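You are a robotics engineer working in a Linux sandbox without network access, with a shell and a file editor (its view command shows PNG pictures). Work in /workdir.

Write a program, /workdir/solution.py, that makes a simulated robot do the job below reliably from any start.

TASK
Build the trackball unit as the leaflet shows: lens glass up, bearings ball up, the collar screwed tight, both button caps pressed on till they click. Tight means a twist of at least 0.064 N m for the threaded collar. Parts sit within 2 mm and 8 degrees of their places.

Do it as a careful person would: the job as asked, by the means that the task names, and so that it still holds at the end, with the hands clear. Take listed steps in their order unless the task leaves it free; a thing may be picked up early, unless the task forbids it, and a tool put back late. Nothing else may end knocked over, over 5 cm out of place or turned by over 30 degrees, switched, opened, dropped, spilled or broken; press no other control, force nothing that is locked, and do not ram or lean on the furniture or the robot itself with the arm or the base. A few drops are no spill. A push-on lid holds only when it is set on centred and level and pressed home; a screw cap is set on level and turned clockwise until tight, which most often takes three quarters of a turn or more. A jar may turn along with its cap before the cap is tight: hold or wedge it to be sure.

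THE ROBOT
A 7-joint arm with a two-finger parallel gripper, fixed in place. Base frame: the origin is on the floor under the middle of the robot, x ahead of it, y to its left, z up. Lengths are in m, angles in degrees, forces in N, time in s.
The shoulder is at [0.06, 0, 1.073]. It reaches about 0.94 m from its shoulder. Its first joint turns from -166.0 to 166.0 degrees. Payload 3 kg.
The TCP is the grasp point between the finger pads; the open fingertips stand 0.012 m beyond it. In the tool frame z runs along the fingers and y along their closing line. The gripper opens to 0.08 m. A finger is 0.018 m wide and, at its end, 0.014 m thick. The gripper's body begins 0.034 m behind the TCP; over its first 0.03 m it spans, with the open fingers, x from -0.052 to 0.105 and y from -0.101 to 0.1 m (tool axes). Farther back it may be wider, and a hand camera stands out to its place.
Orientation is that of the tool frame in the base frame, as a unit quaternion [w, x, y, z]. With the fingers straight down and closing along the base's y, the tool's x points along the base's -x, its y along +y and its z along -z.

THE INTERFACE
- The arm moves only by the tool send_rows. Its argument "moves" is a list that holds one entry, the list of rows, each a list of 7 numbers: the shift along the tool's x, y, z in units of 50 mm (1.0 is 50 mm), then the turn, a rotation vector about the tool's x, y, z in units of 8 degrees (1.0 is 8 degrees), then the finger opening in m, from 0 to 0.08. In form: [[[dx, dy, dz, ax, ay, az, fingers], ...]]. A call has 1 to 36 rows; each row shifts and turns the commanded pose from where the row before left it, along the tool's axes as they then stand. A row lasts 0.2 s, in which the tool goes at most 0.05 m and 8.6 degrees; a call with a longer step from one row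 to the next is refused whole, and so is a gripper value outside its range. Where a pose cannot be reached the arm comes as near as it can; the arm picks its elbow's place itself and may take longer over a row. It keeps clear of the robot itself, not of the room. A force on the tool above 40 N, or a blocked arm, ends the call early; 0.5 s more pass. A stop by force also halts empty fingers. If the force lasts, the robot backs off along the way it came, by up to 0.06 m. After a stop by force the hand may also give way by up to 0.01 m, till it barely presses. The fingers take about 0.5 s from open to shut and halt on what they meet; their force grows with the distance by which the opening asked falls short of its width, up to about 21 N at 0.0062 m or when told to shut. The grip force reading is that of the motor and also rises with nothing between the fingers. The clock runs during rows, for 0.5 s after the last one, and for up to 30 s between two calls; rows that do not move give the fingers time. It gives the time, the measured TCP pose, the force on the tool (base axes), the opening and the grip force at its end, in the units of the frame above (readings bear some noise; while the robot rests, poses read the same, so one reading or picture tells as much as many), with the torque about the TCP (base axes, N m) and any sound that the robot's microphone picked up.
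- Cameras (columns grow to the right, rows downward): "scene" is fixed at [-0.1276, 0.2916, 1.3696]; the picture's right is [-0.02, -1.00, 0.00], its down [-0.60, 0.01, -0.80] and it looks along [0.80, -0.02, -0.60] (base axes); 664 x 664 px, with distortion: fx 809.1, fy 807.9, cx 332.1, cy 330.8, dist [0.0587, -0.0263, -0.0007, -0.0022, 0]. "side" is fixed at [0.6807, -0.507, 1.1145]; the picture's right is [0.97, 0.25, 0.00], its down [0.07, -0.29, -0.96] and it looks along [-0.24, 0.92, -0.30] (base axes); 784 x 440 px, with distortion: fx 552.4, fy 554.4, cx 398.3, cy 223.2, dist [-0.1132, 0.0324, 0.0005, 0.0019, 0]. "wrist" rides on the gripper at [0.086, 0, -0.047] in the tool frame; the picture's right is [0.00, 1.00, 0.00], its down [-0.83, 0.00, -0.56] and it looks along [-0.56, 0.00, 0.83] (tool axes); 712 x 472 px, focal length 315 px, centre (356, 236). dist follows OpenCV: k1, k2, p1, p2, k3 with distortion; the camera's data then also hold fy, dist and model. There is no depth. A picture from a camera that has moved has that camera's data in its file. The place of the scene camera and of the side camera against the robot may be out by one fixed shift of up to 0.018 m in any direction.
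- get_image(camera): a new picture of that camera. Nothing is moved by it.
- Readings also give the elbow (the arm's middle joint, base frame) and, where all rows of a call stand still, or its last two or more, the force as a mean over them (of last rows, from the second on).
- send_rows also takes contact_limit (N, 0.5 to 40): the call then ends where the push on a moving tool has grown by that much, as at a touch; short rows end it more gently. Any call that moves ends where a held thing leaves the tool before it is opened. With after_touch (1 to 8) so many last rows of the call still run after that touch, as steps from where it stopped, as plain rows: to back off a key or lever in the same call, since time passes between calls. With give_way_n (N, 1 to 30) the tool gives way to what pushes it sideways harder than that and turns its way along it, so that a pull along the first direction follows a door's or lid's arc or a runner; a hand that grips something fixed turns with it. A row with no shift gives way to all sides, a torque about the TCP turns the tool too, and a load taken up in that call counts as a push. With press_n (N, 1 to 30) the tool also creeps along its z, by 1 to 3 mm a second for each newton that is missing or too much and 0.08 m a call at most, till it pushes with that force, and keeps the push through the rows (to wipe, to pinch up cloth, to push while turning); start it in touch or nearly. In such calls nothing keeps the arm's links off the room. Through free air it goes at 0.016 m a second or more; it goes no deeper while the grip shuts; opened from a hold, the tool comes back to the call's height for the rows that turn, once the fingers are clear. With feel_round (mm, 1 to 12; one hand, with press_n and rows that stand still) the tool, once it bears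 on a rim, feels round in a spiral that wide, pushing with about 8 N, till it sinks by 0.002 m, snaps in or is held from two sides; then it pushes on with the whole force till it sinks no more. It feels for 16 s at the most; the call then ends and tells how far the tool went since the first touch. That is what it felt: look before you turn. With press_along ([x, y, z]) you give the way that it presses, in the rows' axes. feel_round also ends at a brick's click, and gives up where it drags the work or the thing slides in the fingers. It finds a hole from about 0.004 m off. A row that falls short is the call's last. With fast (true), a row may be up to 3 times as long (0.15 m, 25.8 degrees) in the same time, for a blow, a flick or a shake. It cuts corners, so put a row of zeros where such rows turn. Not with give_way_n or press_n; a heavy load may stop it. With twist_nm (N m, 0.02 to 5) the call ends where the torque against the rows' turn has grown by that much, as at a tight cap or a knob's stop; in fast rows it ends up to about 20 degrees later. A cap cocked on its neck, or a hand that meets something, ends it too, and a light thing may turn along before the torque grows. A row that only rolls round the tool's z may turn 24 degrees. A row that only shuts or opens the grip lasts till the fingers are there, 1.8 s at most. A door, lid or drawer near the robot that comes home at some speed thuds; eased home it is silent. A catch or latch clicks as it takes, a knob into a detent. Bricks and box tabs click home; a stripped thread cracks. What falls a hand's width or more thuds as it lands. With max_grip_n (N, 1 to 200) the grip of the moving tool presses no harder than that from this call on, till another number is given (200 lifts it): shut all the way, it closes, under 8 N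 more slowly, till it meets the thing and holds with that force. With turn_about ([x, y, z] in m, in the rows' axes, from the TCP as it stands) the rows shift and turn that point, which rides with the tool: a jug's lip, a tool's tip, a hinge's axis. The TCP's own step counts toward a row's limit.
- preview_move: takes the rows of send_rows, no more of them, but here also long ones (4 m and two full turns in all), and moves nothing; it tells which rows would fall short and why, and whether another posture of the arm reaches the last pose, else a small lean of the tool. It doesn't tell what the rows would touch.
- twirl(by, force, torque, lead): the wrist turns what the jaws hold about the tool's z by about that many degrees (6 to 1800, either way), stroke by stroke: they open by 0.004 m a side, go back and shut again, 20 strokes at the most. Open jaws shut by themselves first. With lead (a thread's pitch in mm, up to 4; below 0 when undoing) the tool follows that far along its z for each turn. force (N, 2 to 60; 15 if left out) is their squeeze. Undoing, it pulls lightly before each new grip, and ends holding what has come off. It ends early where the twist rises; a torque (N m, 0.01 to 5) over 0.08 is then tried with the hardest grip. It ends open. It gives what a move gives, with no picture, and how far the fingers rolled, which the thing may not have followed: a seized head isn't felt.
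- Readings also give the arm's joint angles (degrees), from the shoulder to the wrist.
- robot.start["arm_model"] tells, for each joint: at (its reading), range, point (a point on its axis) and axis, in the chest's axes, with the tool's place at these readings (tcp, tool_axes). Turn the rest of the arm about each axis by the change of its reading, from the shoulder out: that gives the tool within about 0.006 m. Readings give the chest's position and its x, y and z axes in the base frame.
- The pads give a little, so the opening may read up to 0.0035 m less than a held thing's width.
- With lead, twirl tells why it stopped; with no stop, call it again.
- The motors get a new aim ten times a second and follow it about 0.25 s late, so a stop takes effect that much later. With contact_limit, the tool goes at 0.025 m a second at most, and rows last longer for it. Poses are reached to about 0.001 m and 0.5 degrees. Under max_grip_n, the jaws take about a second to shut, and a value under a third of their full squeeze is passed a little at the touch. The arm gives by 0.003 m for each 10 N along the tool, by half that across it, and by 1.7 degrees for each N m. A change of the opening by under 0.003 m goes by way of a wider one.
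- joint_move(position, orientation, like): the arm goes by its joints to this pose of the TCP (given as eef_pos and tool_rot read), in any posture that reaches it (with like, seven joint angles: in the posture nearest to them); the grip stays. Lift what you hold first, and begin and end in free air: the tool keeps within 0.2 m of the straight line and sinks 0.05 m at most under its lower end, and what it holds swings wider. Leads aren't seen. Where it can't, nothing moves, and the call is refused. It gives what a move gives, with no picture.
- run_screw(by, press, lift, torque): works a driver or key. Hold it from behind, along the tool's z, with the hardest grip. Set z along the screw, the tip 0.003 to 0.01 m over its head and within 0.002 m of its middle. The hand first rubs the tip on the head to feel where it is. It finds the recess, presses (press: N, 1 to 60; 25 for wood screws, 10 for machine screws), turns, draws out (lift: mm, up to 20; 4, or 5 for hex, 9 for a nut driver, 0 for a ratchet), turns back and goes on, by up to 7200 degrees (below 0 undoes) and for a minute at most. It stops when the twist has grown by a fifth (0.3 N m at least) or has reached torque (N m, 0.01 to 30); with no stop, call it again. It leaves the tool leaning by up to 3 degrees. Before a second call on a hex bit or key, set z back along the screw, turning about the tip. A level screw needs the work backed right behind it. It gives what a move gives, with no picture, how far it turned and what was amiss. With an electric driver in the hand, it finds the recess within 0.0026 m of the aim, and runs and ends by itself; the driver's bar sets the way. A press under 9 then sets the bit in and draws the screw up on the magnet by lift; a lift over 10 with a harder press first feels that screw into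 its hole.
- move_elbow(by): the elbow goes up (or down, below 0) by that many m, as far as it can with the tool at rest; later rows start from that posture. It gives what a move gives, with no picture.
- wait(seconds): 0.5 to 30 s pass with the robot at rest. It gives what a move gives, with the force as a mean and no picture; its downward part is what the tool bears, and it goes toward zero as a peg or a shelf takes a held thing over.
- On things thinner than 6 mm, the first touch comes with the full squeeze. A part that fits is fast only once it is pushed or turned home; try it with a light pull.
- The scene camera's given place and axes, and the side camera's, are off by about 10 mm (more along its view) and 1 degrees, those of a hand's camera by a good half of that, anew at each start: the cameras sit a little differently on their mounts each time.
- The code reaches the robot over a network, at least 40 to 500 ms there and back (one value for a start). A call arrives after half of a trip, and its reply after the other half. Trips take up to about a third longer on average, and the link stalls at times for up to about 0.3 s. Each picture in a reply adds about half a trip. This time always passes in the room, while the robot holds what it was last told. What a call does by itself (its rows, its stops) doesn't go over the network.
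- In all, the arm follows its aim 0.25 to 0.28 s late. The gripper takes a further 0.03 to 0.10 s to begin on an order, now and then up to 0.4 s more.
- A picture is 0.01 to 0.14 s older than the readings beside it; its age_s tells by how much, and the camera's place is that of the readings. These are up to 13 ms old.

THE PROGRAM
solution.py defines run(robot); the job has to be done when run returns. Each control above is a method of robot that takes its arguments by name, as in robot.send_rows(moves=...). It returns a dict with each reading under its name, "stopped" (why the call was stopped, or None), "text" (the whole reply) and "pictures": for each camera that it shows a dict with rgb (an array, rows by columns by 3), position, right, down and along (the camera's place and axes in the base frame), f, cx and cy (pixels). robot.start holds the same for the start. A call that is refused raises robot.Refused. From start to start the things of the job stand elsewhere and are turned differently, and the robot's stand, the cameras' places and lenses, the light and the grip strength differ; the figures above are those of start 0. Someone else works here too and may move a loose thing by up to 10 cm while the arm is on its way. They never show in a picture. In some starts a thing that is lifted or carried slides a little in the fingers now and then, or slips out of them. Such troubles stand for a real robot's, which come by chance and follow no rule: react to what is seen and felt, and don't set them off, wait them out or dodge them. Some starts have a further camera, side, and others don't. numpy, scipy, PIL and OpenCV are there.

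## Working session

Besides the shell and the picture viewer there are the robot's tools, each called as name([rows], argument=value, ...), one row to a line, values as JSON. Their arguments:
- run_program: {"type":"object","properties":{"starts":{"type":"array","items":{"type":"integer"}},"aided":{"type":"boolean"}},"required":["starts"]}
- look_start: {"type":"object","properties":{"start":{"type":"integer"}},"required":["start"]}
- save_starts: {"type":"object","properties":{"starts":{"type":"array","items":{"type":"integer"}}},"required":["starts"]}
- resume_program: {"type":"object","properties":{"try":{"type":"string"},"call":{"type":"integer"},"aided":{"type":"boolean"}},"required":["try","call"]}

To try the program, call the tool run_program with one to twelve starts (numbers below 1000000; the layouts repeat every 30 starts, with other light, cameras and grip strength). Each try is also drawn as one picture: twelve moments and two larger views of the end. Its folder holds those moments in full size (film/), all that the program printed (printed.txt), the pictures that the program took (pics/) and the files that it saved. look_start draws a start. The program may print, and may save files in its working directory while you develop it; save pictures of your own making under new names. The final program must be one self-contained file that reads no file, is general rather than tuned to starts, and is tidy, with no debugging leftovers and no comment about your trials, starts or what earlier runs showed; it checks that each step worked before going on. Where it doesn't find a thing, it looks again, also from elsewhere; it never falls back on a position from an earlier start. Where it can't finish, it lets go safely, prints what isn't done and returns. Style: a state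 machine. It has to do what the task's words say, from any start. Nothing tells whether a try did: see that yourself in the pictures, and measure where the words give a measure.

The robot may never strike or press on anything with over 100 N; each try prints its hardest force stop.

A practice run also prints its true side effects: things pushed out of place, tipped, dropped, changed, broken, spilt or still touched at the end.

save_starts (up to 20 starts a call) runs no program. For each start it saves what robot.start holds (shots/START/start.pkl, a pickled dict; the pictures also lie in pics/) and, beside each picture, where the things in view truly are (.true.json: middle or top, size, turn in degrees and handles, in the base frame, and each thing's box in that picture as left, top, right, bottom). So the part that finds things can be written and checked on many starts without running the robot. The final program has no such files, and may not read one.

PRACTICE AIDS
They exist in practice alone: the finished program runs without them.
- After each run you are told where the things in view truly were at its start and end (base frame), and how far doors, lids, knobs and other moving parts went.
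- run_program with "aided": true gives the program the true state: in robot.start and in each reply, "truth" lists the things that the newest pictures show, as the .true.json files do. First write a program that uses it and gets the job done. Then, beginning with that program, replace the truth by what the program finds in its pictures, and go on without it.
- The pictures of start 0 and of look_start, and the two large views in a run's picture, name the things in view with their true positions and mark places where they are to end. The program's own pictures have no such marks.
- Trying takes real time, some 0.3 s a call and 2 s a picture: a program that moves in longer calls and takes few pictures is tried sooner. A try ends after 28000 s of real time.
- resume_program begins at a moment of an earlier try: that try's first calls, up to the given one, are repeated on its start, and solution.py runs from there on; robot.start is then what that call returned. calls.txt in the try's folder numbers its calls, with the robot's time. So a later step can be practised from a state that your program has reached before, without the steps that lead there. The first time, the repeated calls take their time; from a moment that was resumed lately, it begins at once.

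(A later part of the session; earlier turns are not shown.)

```bash
cd /workdir && cat src/30_find.py src/40_world.py
```

```text
# ---------------------------------------------------------------- finding things

def work_heading(picture):
    """The direction in which a fixed camera sees the coloured parts, or None."""
    hue, purity, value = cv2.split(cv2.cvtColor(cv2.GaussianBlur(picture["rgb"], (3, 3), 0), cv2.COLOR_RGB2HSV))
    blue = (hue > 100) & (hue < 125) & (purity > 130) & (value > 45)
    red = ((hue < 4) | (hue > 172)) & (purity > 150) & (value > 70)
    orange = (hue > 6) & (hue < 16) & (purity > 160) & (value > 100)
    place, headings = 1000 * np.asarray(picture["position"]), []
    for rows, columns in map(np.nonzero, (blue, red, orange)):
        rays = np.c_[columns - picture["cx"], rows - picture["cy"], np.full(len(rows), picture["f"])]
        rays = rays @ np.array([picture["right"], picture["down"], picture["along"]])
        spots = place + rays * (NOMINAL_TABLE - place[2]) / np.minimum(rays[:, 2:], -1) - SHOULDER
        spots = spots[abs(flat(spots) - 720) < 380]
        if len(spots) > 20:
            headings.append(np.median(bearing_of(spots.T)))
    return np.mean(headings) if headings else None


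def commonest_colour(views):
    """The colour of the table: the bright grey that fills most of these pictures."""
    pixels = np.vstack([view.rgb[view.open_pixels()][::7] for view in views]).astype(float)
    counts = ndimage.gaussian_filter1d(np.bincount(pixels[:, 1].astype(int), minlength=256) * np.arange(256.0), 5)
    return np.median(pixels[abs(pixels[:, 1] - counts.argmax()) < 10], axis=0)


def find_leaflet(views, spots, table):
    """The leaflet's stand, from printed spots on its leaning face."""
    spots = spots[(spots[:, 2] > table + 25) & (spots[:, 2] < table + 270) & (flat(spots - SHOULDER) < 1300)]
    if len(spots) < 8:
        return None
    lean, best = LEAFLET_LEAN, np.zeros((0, 3))
    for turn in azimuth(np.median(spots, axis=0)) - 90 + np.arange(-60, 60.0):
        local = spots @ rot_z(turn) - lean * (spots[:, 2:] - table) * [0, 1, 0]
        alike = abs(local[:, None, 1] - local[None, :, 1]) < 3
        if alike.sum(1).max() > len(best):
            yaw, best = turn, local[alike[alike.sum(1).argmax()]]
    if len(best) < 8:
        return None
    leaflet = Thing(LEAFLET, rot_z(yaw) @ [np.median(best[:, 0]), best[:, 1].mean(), table], rot_z(yaw))
    heights = np.arange(10, 150, 5.0)
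    inside, outside = (np.vstack([np.c_[np.full_like(heights, side * x), lean * heights, heights] for side in (1, -1)])
                       for x in (208, 212))
    masks = [view.open_pixels() for view in views]

    def side_contrast(guess):
        total = 0
        for view, mask in zip(views, masks):
            a, b = view.project(guess.at(inside)), view.project(guess.at(outside))
            step = sample(view.colours[0], a) - sample(view.colours[0], b)
            total += (np.clip(step, -0.15, 0.15) * (sample(mask, a) * sample(mask, b) > 0.99)).sum()
        return total

    for shifts in (np.arange(-200, 200, 3), np.arange(-8, 9)):
        leaflet = max((leaflet.moved(shift * leaflet.R[:, 0]) for shift in shifts), key=side_contrast)
        leaflet = fit(views, leaflet, reaches=(5, 3))
    return leaflet


class TopView:
    """The pictures merged into one seen from straight above."""
    CELL = 3.0

    def __init__(self, views, middle, z, hidden_by):
        ticks = np.arange(-540, 540, self.CELL)
        x, y = np.meshgrid(middle[0] + ticks, middle[1] + ticks)
        self.points = np.dstack([x, y, np.full_like(x, z)])
        layers = []
        for view in views:
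            pixels = view.project(self.points)
            seen = sample(view.open_pixels(hidden_by), pixels) > 0.99
            layers.append(np.where(seen[..., None], sample(np.dstack(view.colours), pixels), np.inf))
        count = np.isfinite(layers).sum(0)
        median = np.take_along_axis(np.sort(layers, axis=0), count[None] // 2 % len(views), 0)[0]
        self.level, self.red, self.blue = np.where(count > 0, median, 0).transpose(2, 0, 1)

    def table_mask(self):
        return (abs(self.level - 1) < 0.3) & (abs(self.red) < 0.07) & (abs(self.blue) < 0.07)

    def rectangles(self, kind, floor):
        """Likely places of the foot, which is darker than the table, or the tray, which is paler."""
        grey = (abs(self.red) < 0.08) & (abs(self.blue) < 0.1)
        shade = np.log(np.clip(self.level, 0.6, 1.35))
        inside = np.where(grey & (self.level > 0.3), shade - 3 * self.blue if kind is TRAY else -shade, 0)
        outside = np.where(grey & (self.level > 0), inside, 0.25)
        ticks = np.arange(-44, 45) * self.CELL
        grid, found = np.dstack([*np.meshgrid(ticks, ticks), np.zeros((len(ticks),) * 2)]), []
        for yaw in range(0, 180, 3):
            local = (grid @ rot_z(yaw))[..., :2]
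            beyond, sides = abs(local) - kind.half, []
            for axis, side in itertools.product((0, 1), (1, -1)):
                here = (beyond.argmax(2) == axis) & (side * local[..., axis] > 0)
                inner, outer = (here & (abs(beyond.max(2) - offset) < 6) for offset in (-9, 9))
                sides.append(cv2.filter2D(inside.astype(np.float32), -1, inner / inner.sum())
                             - cv2.filter2D(outside.astype(np.float32), -1, outer / outer.sum()))
            response = (np.mean(sides, axis=0) + 0.5 * np.min(sides, axis=0)) * (flat(self.points - SHOULDER) < 950)
            cell = np.unravel_index(response.argmax(), response.shape)
            found.append((response[cell], resting(kind, self.points[cell], floor, rot_z(yaw))))
        return [thing for _, thing in sorted(found, key=lambda entry: -entry[0])[:4]]


def patches(mask):
    """The outer contours of the patches in a mask."""
    mask = cv2.morphologyEx(mask.astype(np.uint8), cv2.MORPH_CLOSE, np.ones((3, 3), np.uint8))
    contours, links = cv2.findContours(mask, cv2.RETR_CCOMP, cv2.CHAIN_APPROX_NONE)
    return [contour[:, 0] for k, contour in enumerate(contours) if links[0, k, 3] < 0 and len(contour) >= 10]


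def lying(heading):
    """The axes of a round part that lies on its side with its top toward this heading."""
    return rot_z(heading) @ rot_y(90)


def hole_pattern_yaw(view, thing):
    """The yaw of the board or the carrier, from its two pin holes."""
    top = 1.6 if thing.kind is BOARD else thing.kind.height
    holes = np.vstack([circle(3.0 if thing.kind is BOARD else 1.0, top, at, 10) for at in PINS])
    yaws = np.arange(0, 360, 2.0)
    pixels = view.project(np.array([thing.p + holes @ rot_z(yaw).T for yaw in yaws]))
    if thing.kind is BOARD:
        return yaws[sample(view.colours[1], pixels).reshape(len(yaws), 2, -1).mean(2).min(1).argmax()]
    pockets = np.vstack([circle(2.5, top, at, 7) for at in POCKETS])
    more = view.project(np.array([thing.p + pockets @ rot_z(yaw).T for yaw in yaws]))
    return yaws[(sample(view.colours[0], pixels).mean(1) + sample(view.colours[0], more).mean(1)).argmin()]


def round_postures(kind, place, floor):
    return [resting(kind, place, floor, axes) for axes in [np.eye(3), *map(lying, range(0, 360, 45))]]


def postures(view, kind, contour, floor):
    """Guesses of how a thing of this kind may rest where this patch shows."""
    centre = cv2.minAreaRect(contour)[0]
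    upright = resting(kind, view.on_level(centre, floor + kind.height / 2), floor, np.eye(3))
    if kind in CAPS:
        level = floor + (11 if kind is WHITE_CAP else 7)
        spots = view.on_level(contour, level)
        long_way = np.linalg.svd(spots - spots.mean(0), full_matrices=False)[2][0]
        return [resting(kind, view.on_level(centre, level), floor, rot_z(bearing_of(long_way) + 90))]
    if kind in KEYED:
        upright = fit([view], upright, reaches=(4,))
        return [resting(kind, upright.p, floor, rot_z(hole_pattern_yaw(view, upright)))]
    if kind in SMALL:
        return round_postures(kind, view.on_level(centre, floor + 6), floor)
    return [upright]


def patch_match(view, thing, visible):
    """How well a thing's outline is filled by its colour and set off by another; None if it is hidden."""
    body = [thing.at(thing.kind.outline[0][0])]
    inside = view.cover(body)
    if not inside.any() or visible[inside].mean() < 0.6 or not sample(visible, view.project(thing.middle[None]))[0]:
        return None
    mask = view.mask_of(thing.kind)
    rim = view.cover(body, grow=5) & ~view.cover(body, grow=2) & visible
    return min(1, mask[inside & visible].mean() / 0.6) * (1 - mask[rim].sum() / max(rim.sum(), 1))


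def sightings(view, kind, floor_under, hidden_by):
    """The things of this kind that one picture seems to show."""
    visible = view.open_pixels(hidden_by)
    for contour in patches(view.mask_of(kind) & visible):
        floor = floor_under(kind, view, contour.mean(0))
        place = view.on_level(contour.mean(0), floor + kind.height / 2)
        expected = view.project(resting(kind, place, floor, np.eye(3)).at(kind.points)).astype(np.float32)
        share = cv2.contourArea(cv2.convexHull(contour)) / max(cv2.contourArea(cv2.convexHull(expected)), 1)
        if 0.3 < share < 2.2 and flat(place - SHOULDER) < 1000:
            thing = best_fit([view], postures(view, kind, contour, floor), reaches=(3, 2), hidden_by=hidden_by)
            thing.score *= patch_match(view, thing, visible) or 0
            if thing.score > 0.2:
                yield thing


def shows_top(view, thing, end):
    """Whether this end (1 its top, -1 its bottom) of a lens or bearing shows the glass or the steel ball."""
    spots = thing.at(circle(1.2, (thing.kind.height + end * (thing.kind.height - 2)) / 2, count=8))
    level, _, blue = (np.median(sample(channel, view.project(spots))) for channel in view.colours)
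    return level > 0.42 if thing.kind is LENS else blue > -0.22


def right_way_up(views, thing, hidden_by):
    """A lens or bearing, turned end for end if the pictures show its top at the other end."""
    votes = 0.0
    for view in views:
        toward = view.camera()[0] - thing.middle
        facing = toward @ thing.R[:, 2] / np.linalg.norm(toward)
        if abs(facing) > 0.35 and patch_match(view, thing, view.open_pixels(hidden_by)):
            as_thought = shows_top(view, thing, np.sign(facing)) == (facing > 0)
            votes += (1 if as_thought else -1) * facing ** 2 / (toward @ toward)
    if votes >= 0:
        return thing
    middle = thing.at(UP * 6.5)
    flipped = thing.R @ rot_y(180)
    return replace(thing, p=middle - flipped[:, 2] * 6.5, R=flipped)


def agreement(views, thing, hidden_by):
    """How well the better half of the pictures show a thing; None if none has it in sight."""
    matches = [(view, patch_match(view, thing, view.open_pixels(hidden_by))) for view in views]
    scores = sorted(match * fit([view], thing, reaches=(), hidden_by=hidden_by).score
                    for view, match in matches if match is not None)
    return np.mean(scores[-max(2, len(scores) // 2):]) * (1 if len(scores) > 1 else 0.75) if scores else None


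def find_parts(views, kind, floor_under, hidden_by):
    """The things of this kind that the pictures agree on, the surest first."""
    seen = sorted((thing for view in views for thing in sightings(view, kind, floor_under, hidden_by)),
                  key=lambda thing: -thing.score)
    masks, found = [view.open_pixels(hidden_by) for view in views], []
    while seen:
        first = seen[0]
        guesses = [thing for thing in seen if flat(thing.middle - first.middle) < kind.half.min() + 6]
        seen = [thing for thing in seen if thing not in guesses]
        showing = [view for view, mask in zip(views, masks) if patch_match(view, first, mask) is not None]
        if kind in SMALL:
            guesses = round_postures(kind, np.median([thing.middle for thing in guesses], axis=0), first.bottom)
        if showing:
            thing = best_fit(showing, guesses, reaches=(3, 2, 2), hidden_by=hidden_by)
            thing.score = agreement(showing, thing, hidden_by) or 0
            found.append(right_way_up(views, thing, hidden_by) if kind in SMALL else thing)
    return sorted((thing for thing in found if thing.score > 0.33), key=lambda thing: -thing.score)


def find_tumbled(views, kind, hidden_by):
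    """A thing of this kind at any height and in any posture, or None; for parts that have fallen."""
    centres = []
    for view in views:
        found = patches(view.mask_of(kind) & view.open_pixels(hidden_by))
        centres.append([cv2.minAreaRect(patch)[0] for patch in sorted(found, key=len)[-4:]])
    pairs = [(views[i], views[j], np.array([a]), np.array([b])) for i, j in itertools.combinations(range(len(views)), 2)
             for a in centres[i] for b in centres[j]]
    if not pairs:
        return None
    points, misses, _ = triangulate(pairs, None)
    points = points[(abs(misses) < 12) & (abs(points[:, 2] - NOMINAL_TABLE - 40) < 42)]
    masks = [view.open_pixels(hidden_by) for view in views]
    leans = [(0, 0), (0, 180), *itertools.product(range(0, 360, 45), (25, 55, 90))]
    spins = {BOARD: range(0, 360, 20), CARRIER: range(0, 360, 20)}.get(kind, range(0, 180, 30) if kind in CAPS else (0,))

    def filled(thing):
        return sum(patch_match(view, thing, mask) or 0 for view, mask in zip(views, masks))

    def placed(point, axes):
        return Thing(kind, point - axes[:, 2] * kind.height / 2, axes)

    best = None
    for point in sorted(points, key=lambda point: -filled(placed(point, np.eye(3))))[:2]:
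        guesses = [placed(point, rot_z(heading) @ rot_y(lean) @ rot_z(spin)) for heading, lean in leans for spin in spins]
        guesses = sorted(guesses, key=lambda guess: -fit(views, guess, UPRIGHT, (6,), hidden_by).score)[:8]
        thing = best_fit(views, guesses, ways=ANYHOW, reaches=(8, 5, 3, 2, 2), hidden_by=hidden_by)
        thing.score = agreement(views, thing, hidden_by) or 0
        if thing.score > (best.score if best else 0.33):
            best = thing
    return right_way_up(views, best, hidden_by) if best and kind in SMALL else best
# ---------------------------------------------------------------- what is where, and what fits between

def shell(x, y, z, spacing):
    """Points on the faces of a box."""
    ticks = [np.linspace(*span, int(np.ceil(np.ptp(span) / spacing)) + 1) for span in (x, y, z)]
    points = box(*ticks)
    return points[((points == points.min(0)) | (points == points.max(0))).any(1)]


FINGER = np.vstack([shell((-9, 9), (0, 14), (-9, 12), 3.1),
                    *[shell((-10, 10), (2, 14 + 0.48 * (-z - 9)), (z, z), 5) for z in (-15, -21, -27, -33)]])
HAND_BODY = np.vstack([shell((-22, 22), (-102, 102), (-60, -34), 10), shell((-32, 32), (-102, 102), (-105, -62), 16),
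                       shell((-52, -30), (-25, 25), (-90, -48), 10), shell((30, 85), (-12, 12), (-100, -66), 14),
                       shell((-21, 21), (-13, 13), (-26, 0), 9) @ CAMERA_AXES.T + CAMERA_PLACE,
                       shell((-48, 75), (-75, 75), (-170, -108), 25), shell((-55, 55), (-55, 55), (-290, -170), 30)])
BODY_MARGIN = 3.0


def prism_distance(local, half, corner):
    beyond = abs(local) - half
    side = beyond[:, :2] + corner
    outward = flat(np.maximum(side, 0)) + np.minimum(side.max(1), 0) - corner
    return np.hypot(np.maximum(outward, 0), np.maximum(beyond[:, 2], 0)) + np.minimum(np.maximum(outward, beyond[:, 2]), 0)


def distance_to(thing, points):
    """Distances from a thing's surface, negative inside it."""
    local = thing.local(points)
    if thing.kind is LEAFLET:
        x, y, z = local.T
        front, back = (LEAFLET_LEAN * z - y - 2) * 0.866, y - 196 + 0.17 * z
        beyond = np.c_[abs(x) - 210, np.maximum.reduce([front, back, z - 266])]
        return flat(np.maximum(beyond, 0)) + np.minimum(beyond.max(1), 0)
    if thing.kind is TRAY:
        outward = prism_distance(local * [1, 1, 0], np.array([*TRAY.half, 1000]), 7)
        rim = np.c_[abs(outward + 2) - 2, local[:, 2] - TRAY.height]
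        return np.minimum(flat(np.maximum(rim, 0)) + np.minimum(rim.max(1), 0),
                          np.maximum(outward, local[:, 2] - TRAY_FLOOR))
    return np.min([prism_distance(local - middle, half, corner) for middle, half, corner in thing.kind.prisms], axis=0)


@dataclass
class World:
    table: float = NOMINAL_TABLE
    leaflet: Thing = None
    tray: Thing = None
    stand: Thing = None
    foot: Thing = None
    top_view: TopView = None
    loose: list = field(default_factory=list)
    fitted: list = field(default_factory=list)   # the parts that are on the foot, in its frame

    @property
    def mounted(self):
        return [part.carried(self.foot.p, self.foot.R) for part in self.fitted]

    @property
    def things(self):
        fixed = [self.leaflet, self.tray, self.stand, self.foot]
        return [thing for thing in fixed if thing] + self.loose + self.mounted

    def without(self, thing):
        return replace(self, loose=[other for other in self.loose if other is not thing])

    def parts(self, kind):
        return [thing for thing in self.loose if thing.kind is kind]

    def floor_under(self, kind, view, pixel):
        """The level on which a part stands that shows at this pixel."""
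        def over(thing, level, inset):
            place = view.on_level(pixel, self.table + level + kind.height / 2)
            return thing and (abs(thing.local(place)[:2]) < thing.kind.half - inset).all()

        if kind is BOARD and over(self.stand or self.tray, BOARD_STAND, 3):
            return self.table + BOARD_STAND
        if over(self.foot, PLATE_TOP, 3):
            return self.table + PLATE_TOP
        return self.table + (TRAY_FLOOR if over(self.tray, TRAY_FLOOR, 5) else 0)

    @property
    def screens(self):
        """The bodies behind which loose parts may hide."""
        return [body for thing in [self.leaflet, *self.mounted] for body in thing.bodies] + self.foot.bodies[1:]

    def missing(self, kind):
        return kind.count - sum(part.kind is kind for part in self.fitted + self.loose)

    def update(self, views):
        """Enters the loose parts that these pictures show and strikes those that are gone; returns the seen ones."""
        hidden, seen = self.screens, []
        for kind in PARTS:
            known = self.parts(kind)
            room = self.missing(kind) + len(known)
            found = find_parts(views, kind, self.floor_under, hidden) if room else []
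            ranked = [(new.score + any(flat(old.middle - new.middle) < 12 for old in known), new) for new in found]
            for old in known:
                matches = [patch_match(view, old, view.open_pixels(hidden)) for view in views]
                matches = [match for match in matches if match is not None]
                gone = len(matches) > 1 and max(matches) < 0.15
                if not gone and all(flat(old.middle - new.middle) >= 12 for new in found):
                    ranked.append((0.5, old))
            kept = [thing for _, thing in sorted(ranked, key=lambda entry: -entry[0])[:room]]
            self.loose = [thing for thing in self.loose if thing.kind is not kind] + kept
            seen += [thing for thing in kept if thing in found]
            hidden = hidden + [body for thing in kept if thing in found for body in thing.bodies]
        return seen

    def distance(self, points, limit=40.0):
        """Least distance of each point from the table or any thing, up to limit."""
        least = np.minimum(points[:, 2] - self.table, limit)
        for thing in self.things:
            size = np.linalg.norm([*thing.kind.half, thing.kind.height / 2]) + limit
            near = ((points - thing.middle) ** 2).sum(1) < size ** 2
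            if near.any():
                least[near] = np.minimum(least[near], distance_to(thing, points[near]))
        return least

    def clearance(self, pose, opening, load=None):
        """Free space round the hand and its load (a thing in its frame); negative if it cannot be there.

        The space under the fingers counts tenfold, as heights are known much better than places.
        """
        if pose.spare_reach() < 5:
            return pose.spare_reach() - 50
        finger = FINGER + [0, opening / 2, 0]
        close = [finger, finger * [1, -1, 1]] + ([load.at(load.kind.points[::2])] if load else [])
        close = np.vstack(close) @ pose.R.T + pose.p
        room = self.distance(close).min()
        if 0 < room < 10:
            room = min(10 * room, self.distance(close + 9 * room * UP).min())
        return min(room, self.distance(HAND_BODY @ pose.R.T + pose.p).min() - BODY_MARGIN)

    def route(self, start, goal, opening, load=None):
        """Way points from start to goal that pass over everything, or None."""
        def raised(pose, height):
            finger = FINGER + [0, opening / 2, 0]
            points = np.vstack([finger, HAND_BODY] + ([load.at(load.kind.points)] if load else []))
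            return pose.shifted(UP * max(0, self.table + height - (points @ pose.R[2] + pose.p[2]).min()))

        def free(way):
            poses = [pose for a, b in zip(way, way[1:]) for pose in a.steps_to(b, 15, 8)]
            least = min(8, *(self.clearance(end, opening, load) - 1 for end in (way[0], way[-1])))
            return least > -1 and all(self.clearance(pose, opening, load) >= least for pose in poses)

        for back, height in sorted(itertools.product((0, 50, 110, 180), (58, 85, 115, 160, 220)), key=sum):
            ends = [raised(pose, height) for pose in (start, goal)]
            inner = [pose.shifted(-polar(min(back, max(0, flat(pose.p - SHOULDER) - 480)), azimuth(pose.p)))
                     for pose in ends]
            way = [ends[0], *inner, ends[1]]
            if free(way):
                return [*way, goal]
        return None

    def viewpoints(self, target, distance, pitches=(20, 0, 35, 50, -10)):
        """Poses, one for each yaw that allows it, from which the hand camera has a free view of target."""
        poses = []
        for turn in range(-105, 196, 15):
            for pitch, off_axis in itertools.product(pitches, (0, -15, -27)):
                pose = Pose(np.zeros(3), azimuth(target) + turn, pitch)
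                ray = pose.R @ CAMERA_AXES @ [0, np.sin(np.radians(off_axis)), np.cos(np.radians(off_axis))]
                pose = pose.shifted(target - distance * ray - pose.R @ CAMERA_PLACE)
                sight = target - ray * np.arange(45, distance, 8)[:, None]
                if (ray[2] < -0.6 and pose.p[2] > self.table + 70 and self.distance(sight).min() > 6
                        and self.clearance(pose, 80) > 10):
                    poses.append(pose)
                    break
        return poses

    def free_spots(self, near):
        """Places on the bare table, well within reach, with the roomiest and nearest first."""
        top = self.top_view
        bare = ndimage.distance_transform_edt(ndimage.binary_closing(top.table_mask(), iterations=3)) * top.CELL
        spots, bare = top.points[::6, ::6].reshape(-1, 3) * [1, 1, 0] + UP * self.table, bare[::6, ::6].ravel()
        usable = (bare > 36) & (abs(flat(spots - SHOULDER) - 600) < 130)
        spots, bare = spots[usable], bare[usable]
        room = replace(self, table=-np.inf).distance(spots + UP * 8, limit=80)
        merit = np.minimum(room, bare + 15) - 0.05 * flat(spots - near)
        return [spots[k] for k in np.argsort(-merit) if room[k] > 40]
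```

```bash
cd /workdir && cat src/50_plan.py src/60_hand.py
```

```text
# ---------------------------------------------------------------- the leaflet's steps, and grasps for them

@dataclass(eq=False)
class Step:
    """One part and its place; heights are over the underside of the foot."""
    kind: Kind
    at: np.ndarray            # its place on the foot
    home: float               # height of its underside when it is in place
    entry: float              # height at which it meets what guides it
    release: float            # height at which it is let go
    tips: float               # height of the fingertips over its underside while it is held
    tool_yaws: tuple = tuple(range(0, 360, 15))   # in the foot's frame; the first is preferred if only two
    offset: float = 0.0       # the fingers keep this much farther from the foot's middle than the part

    def goal(self, foot, z=None):
        return Thing(self.kind, foot.at(self.at + UP * (self.home if z is None else z)), foot.R)


CARRIER_TOP = BOSS_TOP + BOARD.height + CARRIER.height
MIDDLE = np.zeros(3)
STEPS = (
    Step(BOARD, MIDDLE, BOSS_TOP, PIN_TOP, BOSS_TOP + 3.2, -2.5),
    Step(CARRIER, MIDDLE, CARRIER_TOP - 14, PIN_TOP, CARRIER_TOP - 14, 4),
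    Step(LENS, MIDDLE, 28.4, CARRIER_TOP, 35, 6),
    *[Step(BEARING, at, 33.3, CARRIER_TOP, 35.6, 5.5, (bearing_of(at) + 180, bearing_of(at)), 2) for at in POCKETS],
    Step(BALL, MIDDLE, 44.2, 48, 44.2, 9),
    Step(COLLAR, MIDDLE, PLATE_TOP, CARRIER_TOP, 20.5, 22),
    *[Step(kind, at, 16.8, 23, 16.8, 5, (bearing_of(at) + 180, bearing_of(at))) for kind, at in zip(CAPS, SWITCHES)],
)


@dataclass
class Transfer:
    """Where the hand takes a thing, and where it lets it go."""
    thing: Thing
    grasp: Pose
    opening: float
    release: Pose


def width_across(thing, yaw):
    return np.ptp(thing.at(thing.kind.points) @ polar(1, yaw + 90))


def pinch(place, tips, yaw, pitch=0.0, aside=0.0):
    """The pose with the fingers round place and their lowest corner at the height tips."""
    pose = Pose(np.zeros(3), yaw, pitch)
    corners = np.array([[-9, 0, 12], [9, 0, 12]]) @ pose.R.T
    lead = pose.R @ [np.clip(aside - pitch / 5, -9, 9), 0, 12]
    return pose.shifted([*(place - lead)[:2], tips - corners[:, 2].min()]).unwound()


def tip_height(world, thing, wanted):
    """The height of the fingertips round a thing; they reach below it only where it is on the stand."""
    on_stand = thing.bottom > world.table + BOARD_STAND - 2 and flat(thing.p - world.stand.p) < 15
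    return thing.bottom + (wanted if on_stand else max(wanted, 0.2))


def grasp_room(world, thing, pose):
    """Free space round a grasp, and the opening to come in with."""
    for gap in (12, 6):
        opening = width_across(thing, pose.yaw) + gap
        room = world.without(thing).clearance(pose, opening)
        if room > 2:
            break
    return min(room, gap), opening


def mount_poses(world, step):
    """The tool poses at which a step can be done, each with its merit."""
    goal, poses = step.goal(world.foot, step.release), []
    others = replace(world, foot=None, fitted=[])
    outward = world.foot.R @ step.at / max(np.linalg.norm(step.at), 1)
    for rank, yaw in enumerate(step.tool_yaws):
        pose = pinch(goal.p + step.offset * outward, goal.p[2] + step.tips, world.foot.yaw + yaw)
        room = min(others.clearance(pose, width_across(goal, pose.yaw) + 8), pose.spare_reach() - 5)
        if room > 3:
            liked = -20 * rank if len(step.tool_yaws) == 2 else -abs(pose.yaw - azimuth(pose.p)) / 30
            poses.append((min(room, 15) + liked, pose))
    return poses


def plan_mounting(world, step, thing):
    """The best way to take a thing straight to its place, or None."""
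    if thing.tilt > 10:
        return None
    goal, places = step.goal(world.foot), mount_poses(world.without(thing), step)
    rooms, plans = {}, []
    for merit, place in places:
        if thing.kind in KEYED:
            yaws = [place.yaw + thing.yaw - goal.yaw + half for half in ((0, 180) if thing.kind in CAPS else (0,))]
        else:
            yaws = range(0, 360, 10)
        for yaw in yaws:
            aside = rot_z(yaw - place.yaw) @ (place.p - goal.p)
            grasp = pinch(thing.p + aside, tip_height(world, thing, step.tips), yaw)
            key = tuple(np.round([*grasp.p, grasp.yaw], 1))
            if key not in rooms:
                rooms[key] = grasp_room(world, thing, grasp)
            room, opening = rooms[key]
            if room > 1:
                plans.append((merit + 3 * room - abs(grasp.yaw - place.yaw) / 40, Transfer(thing, grasp, opening, place)))
    return max(plans, key=lambda plan: plan[0])[1] if plans else None


def upright_holds(thing):
    """Ways to hold a standing thing: (cost, place, height of the tips, yaw, pitch, aside, pitch to let go at)."""
    yaws = thing.yaw + np.arange(0, 360, 90) if thing.kind in CAPS else range(0, 360, 15)
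    heights = {BOARD: (-3,), BALL: (7,), COLLAR: (18,)}.get(thing.kind, (2, 5))
    for yaw, tips, pitch, aside in itertools.product(yaws, heights, range(-20, 51, 10), (0, -6, 6, -11, 11)):
        if abs(aside - pitch / 5) < 10.5 and (pitch or abs(aside) < 7):
            yield abs(pitch) / 5 + tips / 2 + abs(aside), thing.middle, tips, yaw, pitch, aside, pitch


def leaning_holds(thing):
    """Ways to hold a thing that leans, lies or is upside down; the wrist rights it as far as it can."""
    if thing.tilt < 135:
        headings = [bearing_of(thing.R[:, 2])]
    else:
        headings = [thing.yaw, thing.yaw + 180] if thing.kind in CAPS else range(0, 360, 20)
    tips = max(1, (thing.top - thing.bottom) / 2 - 10)
    grip_at = thing.at(UP * 8.5) if thing.kind in SMALL and 45 < thing.tilt < 135 else thing.middle
    for heading, side, pitch in itertools.product(headings, (1, -1), (-22, -10, 0, 10, 20, 30, 45)):
        yaw, end = heading + 90 - 90 * side, np.clip(pitch - side * thing.tilt, -22, 45)
        left = thing.tilt - abs(end - pitch)
        if left < 27 or (thing.tilt > 135 and left < 117):
            yield abs(pitch) / 10 + abs(end) / 20 - side - 40, grip_at, tips, yaw, pitch, 0, end
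        if thing.tilt > 45:
            yield abs(pitch) / 5, thing.middle, tips, yaw, pitch, 0, pitch


def moving_grasps(world, thing):
    """Grasps good enough to carry a thing to another spot: (pose, opening, pitch to let go at); best first."""
    holds = leaning_holds(thing) if thing.tilt > 10 else upright_holds(thing)
    grasps = []
    for cost, place, tips, yaw, pitch, aside, end in sorted(holds, key=lambda hold: hold[0]):
        grasp = pinch(place, tip_height(world, thing, tips), yaw, pitch, aside)
        room, opening = grasp_room(world, thing, grasp)
        if room > 0.5:
            grasps.append((cost - 2 * min(room, 6) - min(grasp.spare_reach(), 25) / 5, grasp, opening, end))
        if len(grasps) == 25:
            break
    return [grasp[1:] for grasp in sorted(grasps, key=lambda grasp: grasp[0])]


def settled(thing, floor):
    """How a thing comes to rest when it is let go just over a level."""
    leaning = polar(1, bearing_of(thing.R[:, 2]) + 90)
    turn = Rotation.from_rotvec(leaning * (90 * round(thing.tilt / 90) - thing.tilt), degrees=True)
    return resting(thing.kind, thing.middle, floor, turn.as_matrix() @ thing.R)


def plan_move(world, step, thing):
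    """A way to put a thing, stood up if it lies, on a spot from which it can go on; or None."""
    others = world.without(thing)
    for (grasp, opening, pitch), spot in itertools.product(moving_grasps(world, thing)[:5], others.free_spots(thing.p)[:60:6]):
        load = thing.within(grasp.p, grasp.R)
        for turn in sorted(range(-180, 180, 30), key=abs):
            release = Pose(np.zeros(3), grasp.yaw + turn + azimuth(spot) - azimuth(thing.p), pitch)
            turned = load.carried(release.p, release.R)
            lowest = min(turned.bottom, (FINGER @ release.R[2]).min() - 0.3)
            release = release.shifted([*(spot - turned.middle)[:2], spot[2] - lowest]).unwound()
            put = load.carried(release.p, release.R)
            put = settled(put, spot[2])
            after = replace(others, loose=others.loose + [put])
            if others.clearance(release, opening) > 0.5 and (
                    plan_mounting(after, step, put) if put.tilt < 10 else
                    any(first.pitch != last for first, _, last in moving_grasps(after, put))):
                return Transfer(thing, grasp, opening, release)
    return None


def foot_suits(world):
    """Whether the hand can do every step with the foot where it is; loose parts will be gone by then."""
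    bare = replace(world, loose=[])
    options = (len(mount_poses(bare, step)) for step in STEPS[::-1])
    return all(count >= (10 if len(step.tool_yaws) > 2 else 1) for count, step in zip(options, STEPS[::-1]))


def plan_foot_shift(world):
    """The smallest slide of the foot after which it suits, or None."""
    foot, inward = world.foot, azimuth(world.foot.p) + 180
    others, rim = replace(world, foot=None, fitted=[], table=-np.inf), slab(64, 38, 16, (0, 8))
    rim = np.vstack([rim + share * (np.roll(rim, 1, 0) - rim) for share in np.arange(0, 1, 0.05)])
    options = itertools.product((15, 30, 45, 60, 80), (0, -20, 20, -45, 45, -70, 70), (0, -13, 13, -26, 26))
    for length, side, turn in sorted(options, key=lambda option: option[0] + abs(option[2]) / 2 + abs(option[1]) / 20):
        shift = polar(length, inward + side)
        way = [foot.moved(shift * share, rot_z(turn * share)) for share in np.linspace(0.1, 1, 10)]
        if min(others.distance(stage.at(rim)).min() for stage in way) < 4 or not foot_suits(replace(world, foot=way[-1])):
            continue
        for pitch, yaw in itertools.product((0, -10, 10, 20), sorted(range(-90, 195, 15), key=abs)):
            grasp = pinch(foot.p, foot.p[2] + PLATE_TOP + 1.5, azimuth(foot.p) + yaw, pitch)
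            release = grasp.turned(turn, foot.p).shifted(shift)
            if world.clearance(grasp, 54) > 1 and replace(world, foot=way[-1]).clearance(release, 54) > 1:
                return Transfer(foot, grasp, 54, release)
    return None


# ---------------------------------------------------------------- looking and carrying

SLIDING = freedoms([(0.5, 0, 0), (0, 0.05, 0), (0, 0, 0.5)], [(0, 1.5, 0), (0, 0, 0.5)])   # in the tool's axes
SLIDING_ON_LEVEL = freedoms([(2, 0, 0), (0, 0.1, 0)], [(0, 0, 1.5)])
SLIDING_FAR = freedoms([(2, 0, 0), (0, 0.1, 0), (0, 0, 3)], [(0, 10, 0), (0, 0, 2)])
SLIGHTLY = freedoms([(3, 0, 0), (0, 3, 0)], [(0, 0, 3)])
SQUEEZE = {BOARD: 14, BALL: 16, COLLAR: 14}


def along(axes, ways):
    return np.c_[ways[:, :3] @ axes.T, ways[:, 3:] @ axes.T]


class Hand:
    """The arm and its camera at work among the things of the world."""

    def __init__(self, robot):
        self.robot = robot
        self.arm = Arm(robot)
        self.world = World()
        self.optics = Optics()
        self.load = None    # the held part, in the tool's frame

    @property
    def held(self):
        return self.load.carried(self.arm.p, self.arm.axes)

    def picture(self):
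        return View(self.robot.get_image(camera="wrist")["pictures"]["wrist"], self.optics, self.arm.width)

    def hiding(self, view, thing):
        """The bodies that may stand between the camera and a thing."""
        things = self.world.things + ([self.load.carried(view.tcp, view.tool_axes)] if self.load else [])
        eye, bodies = view.camera()[0], []
        for other in things:
            itself = other.kind is thing.kind and (thing.kind.count == 1 or flat(other.p - thing.p) < 9)
            if itself or other.kind in (TRAY, STAND):
                continue
            for body in other.bodies:
                over = body[:, 2].min() > thing.p[2] + 2 and flat(body.mean(0) - thing.p) < thing.kind.half.max()
                before = flat(body.mean(0) - eye) < flat(thing.middle - eye) - 3 and body[:, 2].max() > thing.p[2] + 2
                if over or before:
                    bodies.append(body)
        return bodies

    def refit(self, view, thing, ways=ON_LEVEL, reaches=(5, 3, 2, 2)):
        return fit([view], thing, ways, reaches, self.hiding(view, thing))

    def travel(self, goal, opening=None):
        """Goes over everything to a pose, setting the fingers on the way."""
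        arm = self.arm
        arm.aim_here()
        way = self.world.route(arm.aim, goal, max(arm.width, opening or 0), self.load)
        if way is None:
            raise Trouble("there is no free way")
        if opening:
            arm.glide(way[0])
            arm.opening = min(opening, 80)
        pace = 40 if not self.load else 8 if self.load.kind is BALL else 16
        arm.glide(*way, shift=pace, rest=2)

    def look_from(self, pose, opening=None):
        self.travel(pose, opening)
        return self.picture()

    def inspect(self, target, turns=(0, 90), distance=150):
        """Pictures of a spot from sides that are about these angles apart."""
        poses = self.world.viewpoints(target, distance) or self.world.viewpoints(target, distance + 90)
        if not poses:
            return []

        def nearest(yaw):
            return min(poses, key=lambda pose: abs(wrap(pose.yaw - yaw)))

        first = min(poses, key=lambda pose: abs(pose.yaw - self.arm.aim.yaw) / 10 + sum(
            abs(wrap(nearest(pose.yaw + turn).yaw - pose.yaw - turn)) for turn in turns))
        chosen = {pose.yaw: pose for pose in (nearest(first.yaw + turn) for turn in turns)}
        order = sorted(chosen, reverse=bool(self.arm.aim.yaw > np.mean(list(chosen))))
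        return [self.look_from(chosen[yaw]) for yaw in order]

    def take(self, transfer):
        """Grips a thing, after a last look at it, and measures how it sits in the fingers."""
        arm, thing, grasp = self.arm, transfer.thing, transfer.grasp
        above = grasp.at_height(thing.top + 10 - (FINGER @ grasp.R[2]).min())
        seen = self.refit(self.look_from(above, transfer.opening), thing, reaches=(7, 4, 2, 2))
        if seen.score < 0.3 or flat(seen.p - thing.p) > 4:
            raise Trouble(f"the {thing.kind.name} is not where it was")
        turn = wrap(seen.yaw - thing.yaw) if thing.kind in KEYED else 0
        grasp = grasp.turned(turn, thing.middle).shifted(seen.middle - thing.middle)
        arm.glide(grasp.shifted(0.7 * (above.p - arm.p)).at_height(above.p[2] - 5))
        on_floor = grasp.p[2] + (FINGER @ grasp.R[2]).min() < thing.bottom + 0.5 < self.world.table + BOARD_STAND - 2
        if arm.lower(grasp.p[2] - on_floor, limit=4) and arm.p[2] > grasp.p[2] + 2:
            raise Trouble("the fingers met something")
        arm.grip(0, SQUEEZE.get(thing.kind, 20))
        if not -3.5 < arm.width - width_across(seen, grasp.yaw) < 1.5:
            raise Trouble(f"the fingers did not get the {thing.kind.name}")
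        view = self.picture()
        across = view.tool_axes[:, 1]
        seen = seen.moved(across * ((view.tcp - seen.middle) @ across))
        if thing.kind in CAPS:
            seen = seen.moved(turn=rot_z(wrap(bearing_of(across) - bearing_of(seen.R[:, 1]), -45, 90)))
        seen = self.refit(view, seen, along(rot_z(bearing_of(across) - 90), SLIDING_ON_LEVEL), (4, 2, 2))
        self.world = self.world.without(thing)
        self.load = seen.within(view.tcp, view.tool_axes)

    def check_load(self, view):
        """Measures again how the held part sits; it may have slid."""
        guess = self.load.carried(view.tcp, view.tool_axes)
        seen = fit([view], guess, along(view.tool_axes, SLIDING), (3, 2, 2))
        shifts = [(0, 0, 0), (0, 0, 2), (0, 0, 4), (0, 0, 7), (-2, 0, 0), (2, 0, 0), (-4, 0, 0), (4, 0, 0), (0, 0, -2)]
        slid = best_fit([view], [guess.moved(view.tool_axes @ shift) for shift in shifts],
                        ways=along(view.tool_axes, SLIDING_FAR), reaches=(4, 3, 2, 2))
        if slid.score > seen.score + 0.1:
            seen = slid
        if seen.score < 0.3 or self.arm.width < 3:
            raise Trouble(f"the {guess.kind.name} is not in the fingers as it should be")
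        self.load = seen.within(view.tcp, view.tool_axes)

    def pose_for(self, goal, yaw):
        """The tool pose, near this yaw, that brings the held part upright onto goal."""
        axis = self.load.R[:, 2]
        pose = Pose(np.zeros(3), yaw, np.clip(np.degrees(np.arctan2(axis[0], -axis[2])), -12, 12))
        if goal.kind in KEYED:
            period = 180 if goal.kind in CAPS else 360
            miss = goal.yaw - self.load.carried(pose.p, pose.R).yaw
            pose = pose.turned(wrap(miss, -period / 2, period), pose.p)
        return pose.shifted(goal.p - pose.R @ self.load.p)

    def let_go(self):
        """Opens the fingers and lifts them clear; returns the part as it was left."""
        part, self.load = self.held, None
        self.arm.grip(self.arm.width + (6 if part.kind in SMALL else 10))
        self.arm.rise_to(part.top + 24)
        return part

    def set_down(self, release):
        """Puts the held part on the table, from a pose at which it touches that."""
        self.check_load(self.look_from(release.shifted(12 * UP)))
        if self.arm.lower(self.arm.p[2] - (self.held.bottom - self.world.table) - 0.7, limit=3):
            if self.held.bottom > self.world.table + 8:
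                raise Trouble("the spot is not free")
        self.world.loose.append(settled(self.let_go(), self.world.table))
```

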